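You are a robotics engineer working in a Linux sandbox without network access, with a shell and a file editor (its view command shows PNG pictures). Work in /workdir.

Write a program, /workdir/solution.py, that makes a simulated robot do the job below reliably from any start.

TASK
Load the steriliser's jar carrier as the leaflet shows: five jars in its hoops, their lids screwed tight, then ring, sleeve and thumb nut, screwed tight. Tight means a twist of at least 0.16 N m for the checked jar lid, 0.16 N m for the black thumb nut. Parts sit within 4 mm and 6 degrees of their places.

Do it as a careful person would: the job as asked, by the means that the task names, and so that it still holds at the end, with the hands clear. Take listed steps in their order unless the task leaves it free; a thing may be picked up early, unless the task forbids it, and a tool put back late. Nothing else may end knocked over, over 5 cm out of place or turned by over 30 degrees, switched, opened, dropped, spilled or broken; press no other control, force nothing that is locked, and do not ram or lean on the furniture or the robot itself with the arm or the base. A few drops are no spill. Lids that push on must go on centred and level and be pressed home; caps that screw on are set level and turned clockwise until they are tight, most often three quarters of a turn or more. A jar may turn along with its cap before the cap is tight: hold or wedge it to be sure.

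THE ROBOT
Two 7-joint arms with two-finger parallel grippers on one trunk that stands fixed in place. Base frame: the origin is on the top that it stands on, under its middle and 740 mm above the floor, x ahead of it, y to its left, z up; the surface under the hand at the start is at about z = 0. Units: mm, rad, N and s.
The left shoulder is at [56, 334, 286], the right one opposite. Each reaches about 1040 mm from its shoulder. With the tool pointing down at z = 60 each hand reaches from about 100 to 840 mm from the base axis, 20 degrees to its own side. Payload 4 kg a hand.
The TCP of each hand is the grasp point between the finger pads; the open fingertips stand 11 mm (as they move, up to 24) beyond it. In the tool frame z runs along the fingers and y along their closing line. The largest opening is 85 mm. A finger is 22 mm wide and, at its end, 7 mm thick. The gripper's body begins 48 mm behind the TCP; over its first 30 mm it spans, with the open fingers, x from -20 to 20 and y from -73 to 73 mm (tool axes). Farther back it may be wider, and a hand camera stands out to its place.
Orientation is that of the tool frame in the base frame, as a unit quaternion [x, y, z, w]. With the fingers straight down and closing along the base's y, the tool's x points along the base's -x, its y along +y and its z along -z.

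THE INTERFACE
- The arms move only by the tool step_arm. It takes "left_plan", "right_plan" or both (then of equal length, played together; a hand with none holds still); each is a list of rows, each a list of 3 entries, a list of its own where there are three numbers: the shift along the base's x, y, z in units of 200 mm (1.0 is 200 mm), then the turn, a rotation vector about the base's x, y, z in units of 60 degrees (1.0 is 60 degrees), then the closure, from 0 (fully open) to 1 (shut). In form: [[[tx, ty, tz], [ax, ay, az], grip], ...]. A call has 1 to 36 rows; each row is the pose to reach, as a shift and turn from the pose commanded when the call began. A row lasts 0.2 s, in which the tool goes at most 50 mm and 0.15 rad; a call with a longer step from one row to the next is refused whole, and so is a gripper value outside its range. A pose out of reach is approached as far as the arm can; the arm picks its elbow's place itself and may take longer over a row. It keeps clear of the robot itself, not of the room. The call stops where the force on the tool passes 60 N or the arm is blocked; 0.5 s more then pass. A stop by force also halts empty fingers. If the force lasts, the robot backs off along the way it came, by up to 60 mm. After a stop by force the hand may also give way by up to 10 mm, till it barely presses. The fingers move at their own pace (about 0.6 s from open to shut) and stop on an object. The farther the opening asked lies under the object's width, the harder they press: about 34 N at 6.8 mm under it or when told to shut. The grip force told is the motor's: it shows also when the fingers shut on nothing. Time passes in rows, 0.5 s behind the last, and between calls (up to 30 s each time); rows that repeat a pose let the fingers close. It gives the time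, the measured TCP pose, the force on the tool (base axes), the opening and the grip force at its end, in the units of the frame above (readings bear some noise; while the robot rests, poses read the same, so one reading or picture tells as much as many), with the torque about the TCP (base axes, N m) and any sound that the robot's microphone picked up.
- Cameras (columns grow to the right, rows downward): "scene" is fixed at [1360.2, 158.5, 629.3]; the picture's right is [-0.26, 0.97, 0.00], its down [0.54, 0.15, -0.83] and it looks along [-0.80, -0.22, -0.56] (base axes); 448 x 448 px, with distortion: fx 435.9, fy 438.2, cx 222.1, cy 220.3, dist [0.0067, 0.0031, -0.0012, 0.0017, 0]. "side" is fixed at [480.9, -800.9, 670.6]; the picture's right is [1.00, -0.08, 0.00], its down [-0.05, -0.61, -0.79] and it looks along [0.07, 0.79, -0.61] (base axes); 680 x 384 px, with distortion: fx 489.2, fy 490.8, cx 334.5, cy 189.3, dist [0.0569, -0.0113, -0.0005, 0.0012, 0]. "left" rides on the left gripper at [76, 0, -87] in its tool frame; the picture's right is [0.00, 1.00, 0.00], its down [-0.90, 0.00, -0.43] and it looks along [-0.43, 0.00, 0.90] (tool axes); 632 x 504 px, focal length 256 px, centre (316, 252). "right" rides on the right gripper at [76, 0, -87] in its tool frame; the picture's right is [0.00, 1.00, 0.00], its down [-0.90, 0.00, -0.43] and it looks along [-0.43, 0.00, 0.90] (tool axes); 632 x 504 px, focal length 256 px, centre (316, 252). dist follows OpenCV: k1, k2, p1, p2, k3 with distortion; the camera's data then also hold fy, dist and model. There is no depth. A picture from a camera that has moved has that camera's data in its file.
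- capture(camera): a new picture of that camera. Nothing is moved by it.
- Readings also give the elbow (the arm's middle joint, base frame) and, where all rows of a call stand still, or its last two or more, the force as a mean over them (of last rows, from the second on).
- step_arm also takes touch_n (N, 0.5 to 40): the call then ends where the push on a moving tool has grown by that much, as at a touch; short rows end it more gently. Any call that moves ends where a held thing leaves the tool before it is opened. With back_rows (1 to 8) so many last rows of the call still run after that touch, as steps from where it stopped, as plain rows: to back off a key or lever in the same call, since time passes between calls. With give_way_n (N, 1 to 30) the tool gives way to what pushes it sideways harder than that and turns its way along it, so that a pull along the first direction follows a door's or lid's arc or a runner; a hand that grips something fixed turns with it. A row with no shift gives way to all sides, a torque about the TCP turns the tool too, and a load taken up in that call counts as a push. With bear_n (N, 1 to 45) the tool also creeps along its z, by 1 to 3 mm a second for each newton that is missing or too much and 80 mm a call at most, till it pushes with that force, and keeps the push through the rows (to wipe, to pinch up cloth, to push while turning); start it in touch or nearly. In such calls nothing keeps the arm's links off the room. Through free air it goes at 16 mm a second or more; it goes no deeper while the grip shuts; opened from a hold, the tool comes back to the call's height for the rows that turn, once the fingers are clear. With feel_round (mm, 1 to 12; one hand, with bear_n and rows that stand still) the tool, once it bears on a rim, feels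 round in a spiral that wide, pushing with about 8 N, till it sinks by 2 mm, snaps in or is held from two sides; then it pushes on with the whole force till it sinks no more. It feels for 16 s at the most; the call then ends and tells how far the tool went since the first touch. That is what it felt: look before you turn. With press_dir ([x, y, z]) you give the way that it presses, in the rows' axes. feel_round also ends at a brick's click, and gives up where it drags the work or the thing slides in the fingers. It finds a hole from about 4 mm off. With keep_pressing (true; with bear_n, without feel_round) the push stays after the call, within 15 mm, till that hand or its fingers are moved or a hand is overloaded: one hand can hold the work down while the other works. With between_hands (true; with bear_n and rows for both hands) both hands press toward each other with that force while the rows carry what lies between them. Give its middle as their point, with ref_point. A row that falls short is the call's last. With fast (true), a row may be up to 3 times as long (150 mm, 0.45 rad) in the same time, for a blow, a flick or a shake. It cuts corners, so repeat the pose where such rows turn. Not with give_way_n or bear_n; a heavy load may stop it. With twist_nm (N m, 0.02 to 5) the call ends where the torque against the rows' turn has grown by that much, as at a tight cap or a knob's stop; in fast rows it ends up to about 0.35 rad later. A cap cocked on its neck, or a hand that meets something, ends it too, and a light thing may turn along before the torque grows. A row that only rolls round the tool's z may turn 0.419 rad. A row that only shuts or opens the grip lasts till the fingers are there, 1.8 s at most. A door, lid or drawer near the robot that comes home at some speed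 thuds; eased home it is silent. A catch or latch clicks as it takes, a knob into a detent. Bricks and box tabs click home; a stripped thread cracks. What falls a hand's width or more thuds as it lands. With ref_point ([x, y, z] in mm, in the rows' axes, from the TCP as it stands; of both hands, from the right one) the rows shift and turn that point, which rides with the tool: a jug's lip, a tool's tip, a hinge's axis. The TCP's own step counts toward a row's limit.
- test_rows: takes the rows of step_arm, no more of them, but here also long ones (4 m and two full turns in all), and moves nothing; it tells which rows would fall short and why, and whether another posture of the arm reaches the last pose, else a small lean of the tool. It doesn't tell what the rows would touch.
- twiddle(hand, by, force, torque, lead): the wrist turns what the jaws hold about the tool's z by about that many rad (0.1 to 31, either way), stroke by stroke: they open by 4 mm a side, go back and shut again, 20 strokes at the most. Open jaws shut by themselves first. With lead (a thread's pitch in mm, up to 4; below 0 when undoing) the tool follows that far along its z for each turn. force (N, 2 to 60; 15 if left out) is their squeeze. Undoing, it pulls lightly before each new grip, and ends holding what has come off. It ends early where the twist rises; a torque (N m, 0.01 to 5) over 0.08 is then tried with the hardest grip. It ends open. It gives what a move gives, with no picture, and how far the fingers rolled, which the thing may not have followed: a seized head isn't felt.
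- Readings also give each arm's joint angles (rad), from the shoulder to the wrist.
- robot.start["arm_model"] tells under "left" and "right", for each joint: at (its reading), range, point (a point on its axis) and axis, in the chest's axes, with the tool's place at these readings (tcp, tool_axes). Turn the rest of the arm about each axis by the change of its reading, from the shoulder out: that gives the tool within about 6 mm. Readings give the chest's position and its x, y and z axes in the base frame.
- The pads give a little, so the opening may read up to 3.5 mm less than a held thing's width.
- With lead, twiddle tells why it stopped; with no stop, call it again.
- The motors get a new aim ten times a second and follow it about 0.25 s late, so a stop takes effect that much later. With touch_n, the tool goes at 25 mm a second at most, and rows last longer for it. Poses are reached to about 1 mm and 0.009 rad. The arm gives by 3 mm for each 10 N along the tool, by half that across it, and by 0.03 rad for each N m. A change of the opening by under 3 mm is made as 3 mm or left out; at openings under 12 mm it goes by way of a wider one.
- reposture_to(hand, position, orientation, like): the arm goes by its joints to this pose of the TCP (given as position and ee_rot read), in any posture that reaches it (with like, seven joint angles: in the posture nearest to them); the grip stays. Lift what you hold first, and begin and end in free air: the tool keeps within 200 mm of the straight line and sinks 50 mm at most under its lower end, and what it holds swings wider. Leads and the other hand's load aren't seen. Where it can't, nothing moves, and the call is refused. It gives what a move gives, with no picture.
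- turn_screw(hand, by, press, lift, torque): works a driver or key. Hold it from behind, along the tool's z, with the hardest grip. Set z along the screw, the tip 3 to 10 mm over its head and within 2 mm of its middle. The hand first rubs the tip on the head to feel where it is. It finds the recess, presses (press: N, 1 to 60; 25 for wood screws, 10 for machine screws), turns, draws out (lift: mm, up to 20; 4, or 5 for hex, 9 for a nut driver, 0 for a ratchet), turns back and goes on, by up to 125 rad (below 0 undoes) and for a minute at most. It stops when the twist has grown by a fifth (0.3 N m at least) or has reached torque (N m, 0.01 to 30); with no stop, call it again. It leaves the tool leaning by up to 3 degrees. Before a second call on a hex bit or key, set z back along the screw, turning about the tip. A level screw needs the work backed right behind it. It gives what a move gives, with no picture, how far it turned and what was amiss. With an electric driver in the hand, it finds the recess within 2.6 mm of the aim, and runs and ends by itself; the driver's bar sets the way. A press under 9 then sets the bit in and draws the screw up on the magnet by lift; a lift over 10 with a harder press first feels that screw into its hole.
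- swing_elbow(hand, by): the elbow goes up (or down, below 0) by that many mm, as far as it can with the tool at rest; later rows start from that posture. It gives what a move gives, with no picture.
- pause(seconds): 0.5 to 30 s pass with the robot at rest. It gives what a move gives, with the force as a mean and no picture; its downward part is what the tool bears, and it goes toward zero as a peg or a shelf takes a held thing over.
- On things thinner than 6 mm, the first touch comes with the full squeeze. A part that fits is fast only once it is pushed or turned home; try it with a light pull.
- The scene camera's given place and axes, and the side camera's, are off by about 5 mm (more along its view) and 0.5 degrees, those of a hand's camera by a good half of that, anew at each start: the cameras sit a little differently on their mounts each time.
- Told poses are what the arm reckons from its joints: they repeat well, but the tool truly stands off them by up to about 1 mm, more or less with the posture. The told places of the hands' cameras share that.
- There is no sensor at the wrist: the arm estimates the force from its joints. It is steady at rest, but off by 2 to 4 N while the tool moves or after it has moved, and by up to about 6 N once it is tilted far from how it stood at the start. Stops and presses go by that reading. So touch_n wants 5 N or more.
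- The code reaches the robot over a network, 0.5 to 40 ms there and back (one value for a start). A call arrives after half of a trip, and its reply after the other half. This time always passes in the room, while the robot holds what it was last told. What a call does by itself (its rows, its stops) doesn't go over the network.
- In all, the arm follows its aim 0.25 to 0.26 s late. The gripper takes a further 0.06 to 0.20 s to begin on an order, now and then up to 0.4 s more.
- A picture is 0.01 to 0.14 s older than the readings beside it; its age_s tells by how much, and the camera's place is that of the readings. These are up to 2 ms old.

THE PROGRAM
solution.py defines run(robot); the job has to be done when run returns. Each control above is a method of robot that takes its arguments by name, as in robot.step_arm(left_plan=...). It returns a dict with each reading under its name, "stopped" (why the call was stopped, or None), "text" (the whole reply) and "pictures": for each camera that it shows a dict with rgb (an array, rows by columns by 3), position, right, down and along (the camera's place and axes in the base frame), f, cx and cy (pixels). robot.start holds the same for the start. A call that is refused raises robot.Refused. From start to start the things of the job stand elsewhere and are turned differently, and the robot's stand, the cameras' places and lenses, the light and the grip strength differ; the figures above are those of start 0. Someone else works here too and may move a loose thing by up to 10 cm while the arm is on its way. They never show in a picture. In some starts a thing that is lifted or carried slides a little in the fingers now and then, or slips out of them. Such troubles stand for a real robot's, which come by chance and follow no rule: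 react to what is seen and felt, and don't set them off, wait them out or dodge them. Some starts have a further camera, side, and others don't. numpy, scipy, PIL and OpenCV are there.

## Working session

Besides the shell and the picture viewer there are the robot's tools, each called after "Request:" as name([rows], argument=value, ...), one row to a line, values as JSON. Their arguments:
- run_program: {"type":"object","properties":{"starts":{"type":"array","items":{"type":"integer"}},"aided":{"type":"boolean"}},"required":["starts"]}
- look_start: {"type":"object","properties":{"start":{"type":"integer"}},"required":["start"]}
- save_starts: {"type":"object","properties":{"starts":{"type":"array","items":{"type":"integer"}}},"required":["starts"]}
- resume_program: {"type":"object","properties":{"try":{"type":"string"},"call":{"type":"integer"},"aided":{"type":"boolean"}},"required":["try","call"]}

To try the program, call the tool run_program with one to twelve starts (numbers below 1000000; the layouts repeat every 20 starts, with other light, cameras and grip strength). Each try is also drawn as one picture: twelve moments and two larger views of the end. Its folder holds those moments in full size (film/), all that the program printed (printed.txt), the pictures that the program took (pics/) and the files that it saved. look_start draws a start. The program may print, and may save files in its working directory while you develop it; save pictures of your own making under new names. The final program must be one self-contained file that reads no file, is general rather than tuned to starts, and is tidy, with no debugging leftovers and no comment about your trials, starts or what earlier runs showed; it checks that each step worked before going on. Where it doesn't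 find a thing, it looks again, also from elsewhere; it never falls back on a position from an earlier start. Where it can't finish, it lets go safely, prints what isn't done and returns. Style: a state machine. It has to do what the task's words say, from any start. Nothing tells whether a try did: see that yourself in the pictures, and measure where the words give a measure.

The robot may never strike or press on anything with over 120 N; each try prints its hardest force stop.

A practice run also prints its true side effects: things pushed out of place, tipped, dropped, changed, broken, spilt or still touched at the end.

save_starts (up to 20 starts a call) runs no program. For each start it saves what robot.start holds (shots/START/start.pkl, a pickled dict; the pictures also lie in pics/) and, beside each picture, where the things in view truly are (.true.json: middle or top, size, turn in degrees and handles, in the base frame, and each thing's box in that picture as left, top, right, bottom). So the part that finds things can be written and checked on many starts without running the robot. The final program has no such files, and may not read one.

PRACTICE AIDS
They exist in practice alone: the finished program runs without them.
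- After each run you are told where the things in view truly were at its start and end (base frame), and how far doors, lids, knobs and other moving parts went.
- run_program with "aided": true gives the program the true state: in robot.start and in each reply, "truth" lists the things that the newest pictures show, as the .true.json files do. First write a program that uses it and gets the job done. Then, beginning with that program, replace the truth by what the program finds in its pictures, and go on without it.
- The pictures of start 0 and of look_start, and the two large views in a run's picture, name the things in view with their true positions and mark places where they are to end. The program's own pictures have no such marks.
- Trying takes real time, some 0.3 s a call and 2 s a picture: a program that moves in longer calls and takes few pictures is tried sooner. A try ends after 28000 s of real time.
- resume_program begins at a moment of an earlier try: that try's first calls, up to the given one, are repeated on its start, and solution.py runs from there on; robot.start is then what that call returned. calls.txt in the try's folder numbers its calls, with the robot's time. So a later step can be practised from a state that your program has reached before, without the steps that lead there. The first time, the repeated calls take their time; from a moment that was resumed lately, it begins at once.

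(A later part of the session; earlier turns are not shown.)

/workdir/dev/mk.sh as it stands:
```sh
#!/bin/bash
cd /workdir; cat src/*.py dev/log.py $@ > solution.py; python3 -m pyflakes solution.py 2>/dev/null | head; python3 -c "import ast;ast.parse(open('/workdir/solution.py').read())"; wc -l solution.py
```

```bash
cd /workdir && cat src/f_job.py
```

```text
# ---------------------------------------------------------------- the job, as a state machine

# Places over the table from which each hand's camera looks round: x, y, and its heading and pitch in degrees.
LOOKOUTS = {"right": [(430, -330, 180, 8), (590, -260, 40, 10), (470, -90, 100, 0)],
            "left": [(430, 260, 170, 8), (620, 260, -40, 12), (560, 90, -90, 0)]}
LOOKOUT_HEIGHT, INSPECTION_HEIGHT = 320.0, 215.0
# How far above its seat a part may seem to stop and yet be in its place: at once, and after it was eased in.
LEEWAY = {"jar": (13, 13), "lid": (1.3, 4), "ring": (13, 13), "sleeve": (13, 13), "nut": (4.5, 6)}
LID_TWIST, MOST_LID_TWIST, NUT_TWIST = 0.18, 0.5, 0.25
MOST_TROUBLES, MOST_SEARCHES, MOST_TRANSFERS = 30, 4, 70


class Job:
    """Each state is a method that does one step, checks it and returns the next state."""

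    def __init__(self, robot):
        self.world = World()
        self.rig = Rig(robot, self.world)
        self.planner = Planner(self.rig)
        self.hand = self.rig.hands[1]
        self.inspector = self.transfer = self.gripped = self.clamp = self.thing = self.doubt = None
        self.calibrated = self.shifted = False
        self.troubles = self.searches = self.transfers = 0
        self.random = np.random.default_rng(0)

    def run(self):
        state = self.start
        while state is not None:
            try:
                state = state()
            except Exception as trouble:
                print("%s: %s" % (state.__name__, trouble))
                self.troubles += 1
                self.planner.vary()
                state = self.recover if self.troubles < MOST_TROUBLES else self.leave

    # ------------------------------------------------------------ moves that several states share

    def use(self, hand):
        hand.other.park()
        self.hand = hand

    def views_of(self, place, height):
        """Two pictures of a place from above, taken side by side."""
        hand, options = self.hand, []
        out = np.cross(at_height(place, 0) - at_height(hand.chain.shoulder, 0), UP)
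        for pitch in 0, 0.3, -0.4, 0.6, 0.85:
            for yaw in np.radians(np.arange(0, 360, 20)):
                R = rot(unit(out) * pitch) @ tool(yaw)
                middle = at_height(place, 0) + R[:, 2] * height / R[2, 2] - 25 * R[:, 0]
                poses = sorted(((middle + side * R[:, 1], R) for side in (-42, 42)),
                               key=lambda pose: norm(pose[0] - hand.pose[0]))
                if room(self.world, poses, hand.opening).min() > 12:
                    options.append((hand.posture_for(poses)[1] + self.planner.variety * self.random.random(), poses))
            cost, poses = min(options, key=lambda option: option[0], default=(math.inf, None))
            if cost < math.inf:
                hand.go(poses)
                first = hand.look()
                hand.line(*poses[1])
                return [first, hand.look()]
        raise Trouble("the %s hand cannot get a view of (%.0f, %.0f)" % (hand.side, *place[:2]))

    def hover_over(self, thing, sweep):
        """Brings an empty hand above a fitted part; gives the height at which it can grip that and turn it by sweep."""
        (level, overlap, _), opening = GRIPS[thing.kind], thing.grip_width + 12
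        top, low = thing.top[2] + fingertip(opening) + 12, thing.foot[2] + level - overlap + fingertip(thing.grip_width)
        skip = [t for t in self.world.fitted() if t.slot == thing.slot and gap(t.centre, thing.centre) < 10]
        skip += ["carrier"] * (ENTRIES[thing.kind] == POST_TOP)
        options = []
        for hand in self.hand, self.hand.other:
            for yaw in np.radians(np.arange(0, 360, 10)):
                poses = [(at_height(thing.centre, z), tool(yaw + turn))
                         for z, turn in ((top, 0), (low, 0), (low, sweep / 2), (low, sweep))]
                free = room(self.world, poses, opening, skip).min()
                if free > 2:
                    options.append((hand.posture_for(poses)[1] + 0.4 * max(12 - free, 0), poses))
            cost, poses = min(options, key=lambda option: option[0], default=(math.inf, None))
            if cost < math.inf:
                self.use(hand)
                hand.set_opening(opening)
                hand.go(poses)
                return low
        raise Trouble("no hand can reach the fitted %s" % thing.kind)

    def take_hold(self, thing, sweep):
        """Grips a fitted part from above so that it can be turned by sweep."""
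        low = self.hover_over(thing, sweep)
        self.hand.reach((at_height(thing.centre, low), self.hand.aim[1]))
        self.hand.grip(thing)

    def is_cocked(self, lid, sweep):
        """Looks from close by whether a lid lies askew on its jar; if so, it counts as loose again."""
        self.hover_over(lid, sweep)
        found, value = measure_fitted(self.world, lid, [self.hand.look()], AXES[:2] * 0.15)
        if value < 0.4:
            self.world.things.remove(lid)
            raise Trouble("a lid is no longer where it was")
        if found.tilt > 0.14:
            lid.adopt(found)
            lid.slot = None
            self.hand.let_go()
        return not lid.fitted

    def is_down(self, thing, opening, allowed):
        """Feels with the fingertips whether the top of a screwed part is as low as it should be."""
        hand, down = self.hand, SCREWED_DOWN[thing.kind] + thing.height + fingertip(opening)
        above = at_height(thing.centre, down + SEATS[thing.kind] - SCREWED_DOWN[thing.kind] + 7)
        hand.line(above, twist_nm=2)
        hand.set_opening(opening)
        hand.line(at_height(above, down - 6), pace=3, touch_n=6)
        height = hand.pose[0][2] - down
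        hand.line(above, twist_nm=2)
        if height < -1.3:
            raise Trouble("the fingertips do not find the %s" % thing.kind)
        return height < allowed

    # ------------------------------------------------------------ finding things

    def start(self):
        for hand in self.rig.hands:
            hand.line(at_height(hand.pose[0], max(hand.pose[0][2], LOOKOUT_HEIGHT)))
        return self.survey

    def survey(self):
        """Looks over the whole table with both hands' cameras and finds everything anew."""
        world, views = self.world, []
        if self.doubt is not None:
            views += self.views_of(self.doubt, INSPECTION_HEIGHT + 25)
        for hand in self.hand, self.hand.other:
            self.use(hand)
            for x, y, yaw, pitch in LOOKOUTS[hand.side]:
                shift = self.random.uniform(-1, 1, 3) * min(self.searches + self.troubles, 2)
                pose = (vec(x + 30 * shift[0], y + 30 * shift[1], LOOKOUT_HEIGHT),
                        tool(math.radians(yaw + 15 * shift[2]), math.radians(pitch)))
                if hand.posture_for([pose])[0] is not None:
                    hand.go([pose])
                    views.append(hand.look())
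        locate_carrier(world, views)
        if self.calibrated:
            views += self.look_into_carrier()
        else:
            self.calibrate(views)
        find_parts(world, views)
        self.doubt = None
        self.searches += 1
        return self.choose

    def calibrate(self, views):
        """Corrects both cameras' mounts on the carrier's plate, and finds the board and the leaflet."""
        world = self.world
        own = {hand: [view for view in views if view.mount is hand.mount] for hand in self.rig.hands}
        find_furniture(world, views)
        for hand in self.hand, self.hand.other:
            self.use(hand)
            out = bearing(world.carrier.centre - hand.chain.shoulder)
            for turn, back in (60, 20), (180, -10), (300, 50):
                yaw = out + math.radians(turn)
                pose = at_height(world.carrier.centre - back * heading(yaw), INSPECTION_HEIGHT), tool(yaw)
                if room(world, [pose], hand.opening)[0] > 12 and hand.posture_for([pose])[0] is not None:
                    hand.go([pose])
                    own[hand].append(hand.look())
            track_carrier(world, own[hand][-2:])
            world.move_carrier(calibrate(own[hand], world.carrier))
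        find_furniture(world, views)
        self.calibrated = True

    def look_into_carrier(self):
        """Measures the carrier and all that is in it with the working hand's camera."""
        self.inspector = None
        views = self.views_of(self.world.carrier.centre, INSPECTION_HEIGHT)
        track_carrier(self.world, views)
        read_carrier(self.world, views)
        self.inspector = self.hand
        return views

    def inspect(self):
        self.look_into_carrier()
        return self.choose

    # ------------------------------------------------------------ what comes next

    def choose(self):
        world = self.world
        for thing in world.fitted():
            self.thing, step = thing, None
            if thing.kind == "lid" and not thing.screwed:
                step = self.screw_lid
            elif thing.kind == "lid" and not thing.tight and not world.free_slots("lid"):
                step = self.hold_jar
            elif thing.kind == "ring" and abs(world.ring_turn(thing)) > 0.045 and not world.of("sleeve", True):
                step = self.turn_ring
            elif thing.kind == "nut" and not thing.tight:
                step = self.screw_nut
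            if step is not None:
                return step if self.inspector else self.inspect
        kind = next((kind for kind in COUNTS if world.free_slots(kind)), None)
        if kind is None:
            return self.leave if self.inspector else self.inspect
        if len(world.things) < sum(COUNTS.values()) and self.searches < 2:
            return self.survey
        self.transfer = self.planner.plan(world.of(kind, False))
        if self.transfer is None:
            return self.survey if self.searches < MOST_SEARCHES else self.leave
        self.use(self.transfer.hand)
        if self.transfer.goal.fitted and self.inspector is not self.hand:
            return self.inspect
        self.transfers += 1
        return self.fetch if self.transfers < MOST_TRANSFERS else self.leave

    # ------------------------------------------------------------ taking, carrying and setting down

    def fetch(self):
        """Looks at the part from close by, and takes it."""
        world, hand, transfer = self.world, self.hand, self.transfer
        thing = self.thing = transfer.thing
        others, views = [t for t in world.things if t is not thing], []
        hand.set_opening(GRIPS[thing.kind][2])
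        hand.travel(transfer.posture)
        for pose in looking_poses(transfer.pose, transfer.side):
            if views:
                hand.line(*pose)
            views.append(hand.look())
            found = search_parts(world, thing.kind, views, 1, others, thing)
            if not found or not all(plain_in(view, found[0], others) for view in views):
                world.things.remove(thing)
                raise Trouble("the %s is no longer where it was" % thing.kind)
        found = found[0]
        if found.look == "lying sleeve" and found.axis @ thing.axis < 0:
            found.axis = -found.axis
        R = swing(thing.axis, found.axis) @ transfer.pose[1]
        as_planned = angle_between(thing.axis, found.axis) < (0.07 if transfer.goal.fitted else 0.5)
        thing.adopt(found)
        pose = grasp_pose(world, thing, R) if as_planned else None
        if pose is None or Carry(hand, thing, transfer.goal).onward(pose, thing.held_from(pose)) is None:
            self.planner.vary()
            return self.choose
        hand.line(pose[0] - 26 * R[:, 2], R)
        hand.reach(pose)
        hand.grip(thing)
        hand.take(thing)
        self.gripped = hand.held, hand.look() if transfer.goal.fitted else None
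        return self.carry

    def carry(self):
        goal = self.transfer.goal
        self.carry_to(goal)
        return self.insert if goal.fitted else self.topple if goal.leaning else self.set_down

    def carry_to(self, goal, clearance=CLEARANCE):
        hand = self.hand
        path = Carry(hand, hand.load, goal, clearance).onward(hand.aim, hand.held)
        if path is None:
            raise Trouble("there is no way to carry the %s" % goal.kind)
        hand.trace(path)

    def check_load(self, view):
        """Measures how the part lies in the fingers now."""
        hand = self.hand
        hand.held, value = measure_held(*self.gripped, view)
        carried = hand.carried
        if value < 0.1 or not hand.grips(carried):
            raise Trouble("the %s is not seen in the fingers" % carried.kind)
        if carried.kind == "ring":
            carried.spin = spokes_turn(carried, [(view, view.clear)])
            hand.held = carried.held_from(hand.pose)
        return carried

    def carrier_is_there(self, view):
        """Whether the carrier still stands under the held part; if it is seen to have moved, it is found anew."""
        world, hand, before = self.world, self.hand, self.world.carrier
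        if carrier_shows(world, [view], [hand.carried]):
            return True
        hand.line(hand.aim[0] + UP * 60)
        views = [hand.look()]
        locate_carrier(world, views, [hand.carried])
        track_carrier(world, views, [hand.carried])
        if gap(world.carrier.centre, before.centre) > 3 or abs(world.carrier.yaw - before.yaw) > 0.04:
            return False
        world.move_carrier(before)
        return True

    def ease_in(self, goal, z):
        """Gets the held part off a rim by a light push, or else by feeling round; tells whether it is down at last."""
        hand, (at_once, at_last) = self.hand, LEEWAY[goal.kind]
        for means in {"dwell": 7}, {"dwell": 2, "feel_round": 4}:
            if hand.pose[0][2] > z + at_once:
                hand.push(**means)
            if hand.pose[0][2] > z + at_once:
                hand.lower(z - 9)
        if goal.kind == "lid":
            hand.held = measure_held(*self.gripped, hand.look())[0]
        return hand.carried.tilt < 0.1 and -7 < hand.carried.foot[2] - goal.foot[2] < at_last

    def set_down(self):
        """Lowers the part until the table or the board bears it, and lets go."""
        hand, thing = self.hand, self.hand.load
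        drop = hand.carried.shell()[:, 2].min() - self.world.floor(hand.carried.centre)
        hand.lower(hand.aim[0][2] - drop - 18)
        carried = hand.carried
        thing.adopt(carried if carried.lying else carried.levelled(self.world.floor(carried.centre)))
        hand.let_go()
        return self.choose

    def topple(self):
        """Lets a part that is nearly turned over fall on its foot, and has it looked for anew."""
        self.world.things.remove(self.hand.load)
        self.doubt, self.searches = self.hand.carried.centre, 1
        self.hand.let_go()
        return self.survey

    def insert(self):
        """Sets the part in its hoop, on its jar or on the post."""
        hand, thing, goal, view = self.hand, self.hand.load, self.transfer.goal, self.hand.look()
        carried = self.check_load(view)
        if not self.carrier_is_there(view):
            self.transfer.goal = self.world.seat(thing.kind, goal.slot)
            return self.carry
        if carried.tilt > 0.12 or thing.kind in SCREWED_DOWN and hand.held is not self.gripped[0]:
            raise Trouble("the %s has shifted in the fingers" % thing.kind)
        R = swing(carried.axis, UP) @ hand.pose[1]
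        if thing.kind == "ring":
            R = rot(-self.world.ring_turn(carried) * UP) @ R
        p = goal.centre - R @ hand.held.centre
        above = at_height(p, max(hand.aim[0][2], p[2] + ENTRIES[thing.kind] + 7 - goal.foot[2]))
        hand.line(above, R)
        hand.lower(p[2] - 9)
        plainly = -3 < hand.pose[0][2] - p[2] < LEEWAY[thing.kind][0]
        if not plainly and not self.ease_in(goal, p[2]):
            hand.line(at_height(hand.aim[0], above[2]), twist_nm=2)
            raise Trouble("the %s does not go down in its place" % thing.kind)
        thing.adopt(goal)
        thing.slot, hand.load, self.searches = goal.slot, None, 1
        if thing.kind in SCREWED_DOWN and plainly:
            return self.screw_lid if thing.kind == "lid" else self.screw_nut
        hand.let_go()
        return self.inspect

    # ------------------------------------------------------------ screwing

    def screw_lid(self):
        """Turns the lid down in strokes, with a light push, until the jar turns along."""
        lid = self.thing
        if not self.hand.grips(lid):
            if self.is_cocked(lid, -STROKE):
                return self.choose
            self.take_hold(lid, -STROKE)
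        hand = self.hand
        yaw, level = bearing(-hand.aim[1][:, 0]), SEATS["lid"] + 2 + fingertip(lid.grip_width)
        for stroke in range(4):
            z = level - min(0.9 * stroke, SEATS["lid"] - SCREWED_DOWN["lid"])
            if stroke or abs(hand.pose[0][2] - z) > 3:
                hand.set_opening(lid.grip_width + 8)
                hand.line(at_height(lid.centre, z), tool(bearing(-hand.aim[1][:, 0])), twist_nm=2)
                hand.line(R=tool(yaw), turn=0.4)
                hand.grip(lid)
            hand.line(at_height(lid.centre, z - 3), twist_nm=2)
            hand.line(at_height(lid.centre, z - 3.9), tool(yaw - STROKE), twist_nm=0.6)
        hand.set_opening(lid.grip_width + 8)
        lid.screwed = self.is_down(lid, 32, 1.7)
        if not lid.screwed:
            return self.back_off
        lid.centre[2] = SCREWED_DOWN["lid"] + lid.height / 2
        return self.inspect

    def back_off(self):
        """Turns a lid or the nut that has not gone down backwards a little, so that its thread can take anew."""
        thing = self.thing
        if thing.kind == "lid" and self.is_cocked(thing, STROKE):
            return self.choose
        self.take_hold(thing, STROKE)
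        self.hand.line(R=rot(STROKE * UP) @ self.hand.aim[1], twist_nm=1)
        self.hand.let_go()
        self.transfers += 4
        return self.inspect if self.transfers < MOST_TRANSFERS else self.leave

    def hold_jar(self):
        """Measures a lid with one hand's camera, and takes hold of its jar from the side with the other hand."""
        lid = self.thing
        clamp = self.clamp = self.planner.clamp(lid)
        if clamp is None:
            return self.shift_carrier
        self.use(clamp.holder)
        for self.hand, posture in zip((clamp.holder, clamp.turner), clamp.postures):
            self.hand.set_opening(CLAMP_OPENING)
            self.hand.travel(posture)
        views = [self.hand.look()]
        self.hand.line(*looking_poses(clamp.turning(lid), clamp.side)[1])
        found, value = measure_fitted(self.world, lid, views + [self.hand.look()])
        if value < 0.35 or gap(found.centre, lid.centre) > 7:
            raise Trouble("a lid is no longer where it was")
        jar = self.world.in_slot("jar", lid.slot)
        lid.centre[:2] = jar.centre[:2] = found.centre[:2]
        clamp.holder.line(*clamp.holding(lid, RETREAT - 8))
        clamp.holder.reach(clamp.holding(lid))
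        clamp.holder.grip(jar)
        return self.tighten_lid

    def shift_carrier(self):
        """Draws the carrier a little by its post, once at most, where there is no room for the hands at a jar."""
        world = self.world
        place = None if self.shifted else self.planner.roomier_place(self.thing)
        if place is None:
            raise Trouble("the hands cannot get at a jar and its lid together")
        self.take_hold(Thing("post", at_height(world.carrier.centre, POST_TOP - SIZES["post"][1] / 2)), 0)
        self.shifted = True
        self.hand.line(at_height(place, self.hand.aim[0][2]), pace=4, twist_nm=2)
        world.move_carrier(Flat(*self.hand.pose[0][:2], world.carrier.yaw))
        self.hand.let_go()
        return self.inspect

    def tighten_lid(self):
        """Turns the lid of the held jar in short strokes, until it has stood firm through several in a row."""
        lid, clamp, firm = self.thing, self.clamp, 0
        holder, turner = clamp.holder, clamp.turner
        turner.line(*clamp.turning(lid, 0, 22))
        turner.reach(clamp.turning(lid))
        for _ in range(int(1.3 / clamp.sweep) + 2):
            turner.line(*clamp.turning(lid, clamp.sweep), twist_nm=MOST_LID_TWIST)
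            turner.grip(lid)
            stroke = [clamp.turning(lid, angle) for angle in np.arange(-clamp.sweep, clamp.sweep, 0.05)[::-1]]
            stopped = turner.trace(stroke, twist_nm=MOST_LID_TWIST)
            loaded = clamp.twist(lid)
            turner.set_opening(CLAMP_OPENING - 3)
            twist = MOST_LID_TWIST if stopped else loaded - clamp.twist(lid)
            firm = firm + 1 if twist > LID_TWIST else 0
            if firm >= max(2, 0.29 / clamp.sweep):
                lid.twist = twist
                break
        else:
            lid.screwed = False
            raise Trouble("a lid does not get tight")
        turner.let_go(CLAMP_RETREAT)
        holder.set_opening(CLAMP_OPENING)
        holder.let_go()
        return self.choose if any(not lid.tight for lid in self.world.of("lid")) else self.inspect

    def turn_ring(self):
        """Turns the ring on the post until its spokes point at the lids."""
        ring = self.thing
        turn = -self.world.ring_turn(ring)
        self.take_hold(ring, turn)
        self.hand.line(R=rot(turn * UP) @ self.hand.aim[1], turn=0.05, twist_nm=1)
        self.hand.let_go()
        self.transfers += 1
        return self.inspect if self.transfers < MOST_TRANSFERS else self.leave

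    def screw_nut(self):
        """Runs the nut down the post until the twist rises, and tries that once more."""
        nut = self.thing
        if not self.hand.grips(nut):
            self.take_hold(nut, -STROKE)
        hand, stops = self.hand, 0
        for _ in range(8):
            reply = self.rig.call("twiddle", hand=hand.side, by=20, lead=1.5, torque=NUT_TWIST, force=15)
            hand.aim, hand.asked = hand.pose, hand.opening
            stops = stops + 1 if "torque asked for" in (reply["stopped"] or "") else 0
            if stops == 2:
                break
        else:
            raise Trouble("the nut does not get tight")
        if not self.is_down(nut, 19, 3):
            return self.back_off
        nut.centre[2], nut.twist = SCREWED_DOWN["nut"] + nut.height / 2, NUT_TWIST
        hand.let_go()
        return self.inspect

    # ------------------------------------------------------------ when something went wrong, and at the end

    def recover(self):
        """Puts down what the hand still holds, draws back, and has everything looked at again."""
        hand = self.hand
        self.doubt = None if self.world.board is None else hand.pose[0] + 20 * hand.pose[1][:, 2]
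        self.draw_back()
        self.searches = min(self.searches, 1)
        return self.survey

    def draw_back(self):
        """Frees both hands and takes them out from between the things."""
        for hand in self.hand, self.hand.other:
            hand.aim = hand.pose
            if hand.load is not None and hand.presses:
                self.put_down()
            if hand.load is not None:
                self.world.things.remove(hand.load)
                hand.load = None
            if room(self.world, [hand.pose], hand.opening)[0] < 25:
                hand.let_go()

    def put_down(self):
        """Sets the held part down where it was taken from, or else on another free place."""
        hand, thing = self.hand, self.hand.load
        if not hand.grips(thing):
            hand.take_by_its_end()
        spots = self.planner.spots(thing)
        if thing.tilt < 0.07:
            spots.insert(0, thing.foot)
        elif not hand.carried.tilt < 0.3 and self.world.relief(hand.carried.centre, 45, [thing]) <= BOARD_TOP:
            spots = []
        for spot in spots:
            try:
                self.carry_to(Thing(thing.kind, spot + UP * (thing.height / 2 + 12)), CLEARANCE + 12)
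                break
            except Trouble:
                if not hand.presses:
                    break
        if hand.presses:
            self.set_down()
        self.doubt = hand.pose[0]

    def leave(self):
        """Takes both hands clear, and tells what is not done."""
        try:
            self.draw_back()
            for hand in self.hand, self.hand.other:
                hand.park()
        except Exception as trouble:
            print("leave: %s" % trouble)
        screwed = [t for t in self.world.fitted() if t.kind in SCREWED_DOWN]
        left = ["%d %s not fitted" % (len(self.world.free_slots(kind)), kind)
                for kind in COUNTS if self.world.free_slots(kind)]
        left += ["%s not tight" % t.kind for t in screwed if not t.tight]
        twists = ", ".join("%s %.2f" % (t.kind, t.twist) for t in screwed)
        print("Not done: " + ", ".join(left) if left else "The carrier is loaded. Twists in N m: " + twists)
        return None


def run(robot):
    Job(robot).run()
```

```bash
cd /workdir && cp -r src v/src_038 && cat dev/hook.py && python3 dev/hook.py runs/035_start200/state_213.pkl > /tmp/hook.py; dev/mk.sh dev/stop_lids.py /tmp/hook.py; tail -30 solution.py | cut -c1-200; sed -n 205,245p runs/034_start200/calls.txt | cut -c1-160
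```

```text
# usage: hook.py runs/TRY/state_N.pkl [first state] > /tmp/hook.py
import sys,pickle,json
s=json.loads(json.dumps(pickle.load(open(sys.argv[1],'rb')),default=float))
print('''
def RESUME(j):
    s=%r; w=j.world
    for t in s['things']:
        th=Thing(t['kind'],t['centre'],t['axis'],t['spin'],t['slot']); th.twist=0.5*t['tight']; th.screwed=bool(t['screwed']); w.things.append(th)
    for k in 'carrier','board','leaflet': setattr(w,k,Flat(*s[k]))
    w.pegs=[w.board.to_base((320,10,0))]
    for h in j.rig.hands: h.mount[:]=s['mounts'][h.side]
    j.hand=j.rig.hands[s['hand']=='right']; j.calibrated=True; j.searches=1
    global MOST_TROUBLES; MOST_TROUBLES=6
    if %r: j.start=getattr(j,%r)
'''%(s,len(sys.argv)>2,sys.argv[-1]))
2548 solution.py
for _n in 'survey inspect choose fetch carry set_down topple insert screw_lid back_off hold_jar shift_carrier tighten_lid turn_ring screw_nut recover leave'.split(): _state_wrap(_n)
_isd=Job.is_down
def _is_down(self,thing,opening,allowed):
    r=_isd(self,thing,opening,allowed); LOG('  is_down',thing.kind,r); return r
Job.is_down=_is_down
def run(robot):
    j=Job(robot); _JOB.append(j)
    if 'RESUME' in globals(): RESUME(j)
    try: j.run()
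    except Exception: LOG('CRASH',_tb.format_exc()); print('CRASH',_tb.format_exc()[-200:])
    finally: LOG('END troubles',j.troubles)

_choose=Job.choose
def _ch(self):
    w=self.world
    if not w.free_slots('lid') and all(l.screwed for l in w.of('lid',True)): print('DEV STOP: lids on'); return None
    return _choose(self)
_ch.__name__='choose'; Job.choose=_ch

def RESUME(j):
    s={'things': [{'kind': 'ring', 'centre': [566.4478259806093, 196.15482496321238, 23.0], 'axis': [0.0, 0.0, 1.0], 'spin': 1.05, 'slot': None, 'tight': False, 'screwed': False}, {'kind': 'jar', 'cen
    for t in s['things']:
        th=Thing(t['kind'],t['centre'],t['axis'],t['spin'],t['slot']); th.twist=0.5*t['tight']; th.screwed=bool(t['screwed']); w.things.append(th)
    for k in 'carrier','board','leaflet': setattr(w,k,Flat(*s[k]))
    w.pegs=[w.board.to_base((320,10,0))]
    for h in j.rig.hands: h.mount[:]=s['mounts'][h.side]
    j.hand=j.rig.hands[s['hand']=='right']; j.calibrated=True; j.searches=1
    global MOST_TROUBLES; MOST_TROUBLES=6
    if False: j.start=getattr(j,'runs/035_start200/state_213.pkl')

205 346.1 s step_arm
206 346.1 s capture
207 349.5 s step_arm
208 349.5 s capture
209 350.6 s step_arm
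210 352.2 s step_arm
211 354.3 s step_arm
212 355.0 s reposture_to
213 355.1 s capture
214 356.4 s step_arm
215 357.4 s step_arm
216 358.6 s reposture_to
217 359.6 s reposture_to
218 359.6 s capture
219 360.5 s step_arm
220 360.6 s capture
221 361.9 s step_arm
222 364.2 s reposture_to
223 365.6 s reposture_to
224 366.8 s step_arm
225 372.5 s step_arm
226 373.2 s step_arm
227 375.5 s step_arm
228 377.5 s step_arm
229 378.2 s step_arm
230 379.7 s step_arm
231 381.2 s step_arm
232 382.5 s step_arm
233 383.4 s step_arm
234 385.2 s reposture_to
235 385.2 s capture
236 386.9 s step_arm
237 386.9 s capture
238 393.6 s reposture_to
239 393.6 s capture
240 402.2 s reposture_to
241 402.2 s capture
242 405.3 s reposture_to
243 405.3 s capture
244 409.2 s reposture_to
245 415.1 s reposture_to
```

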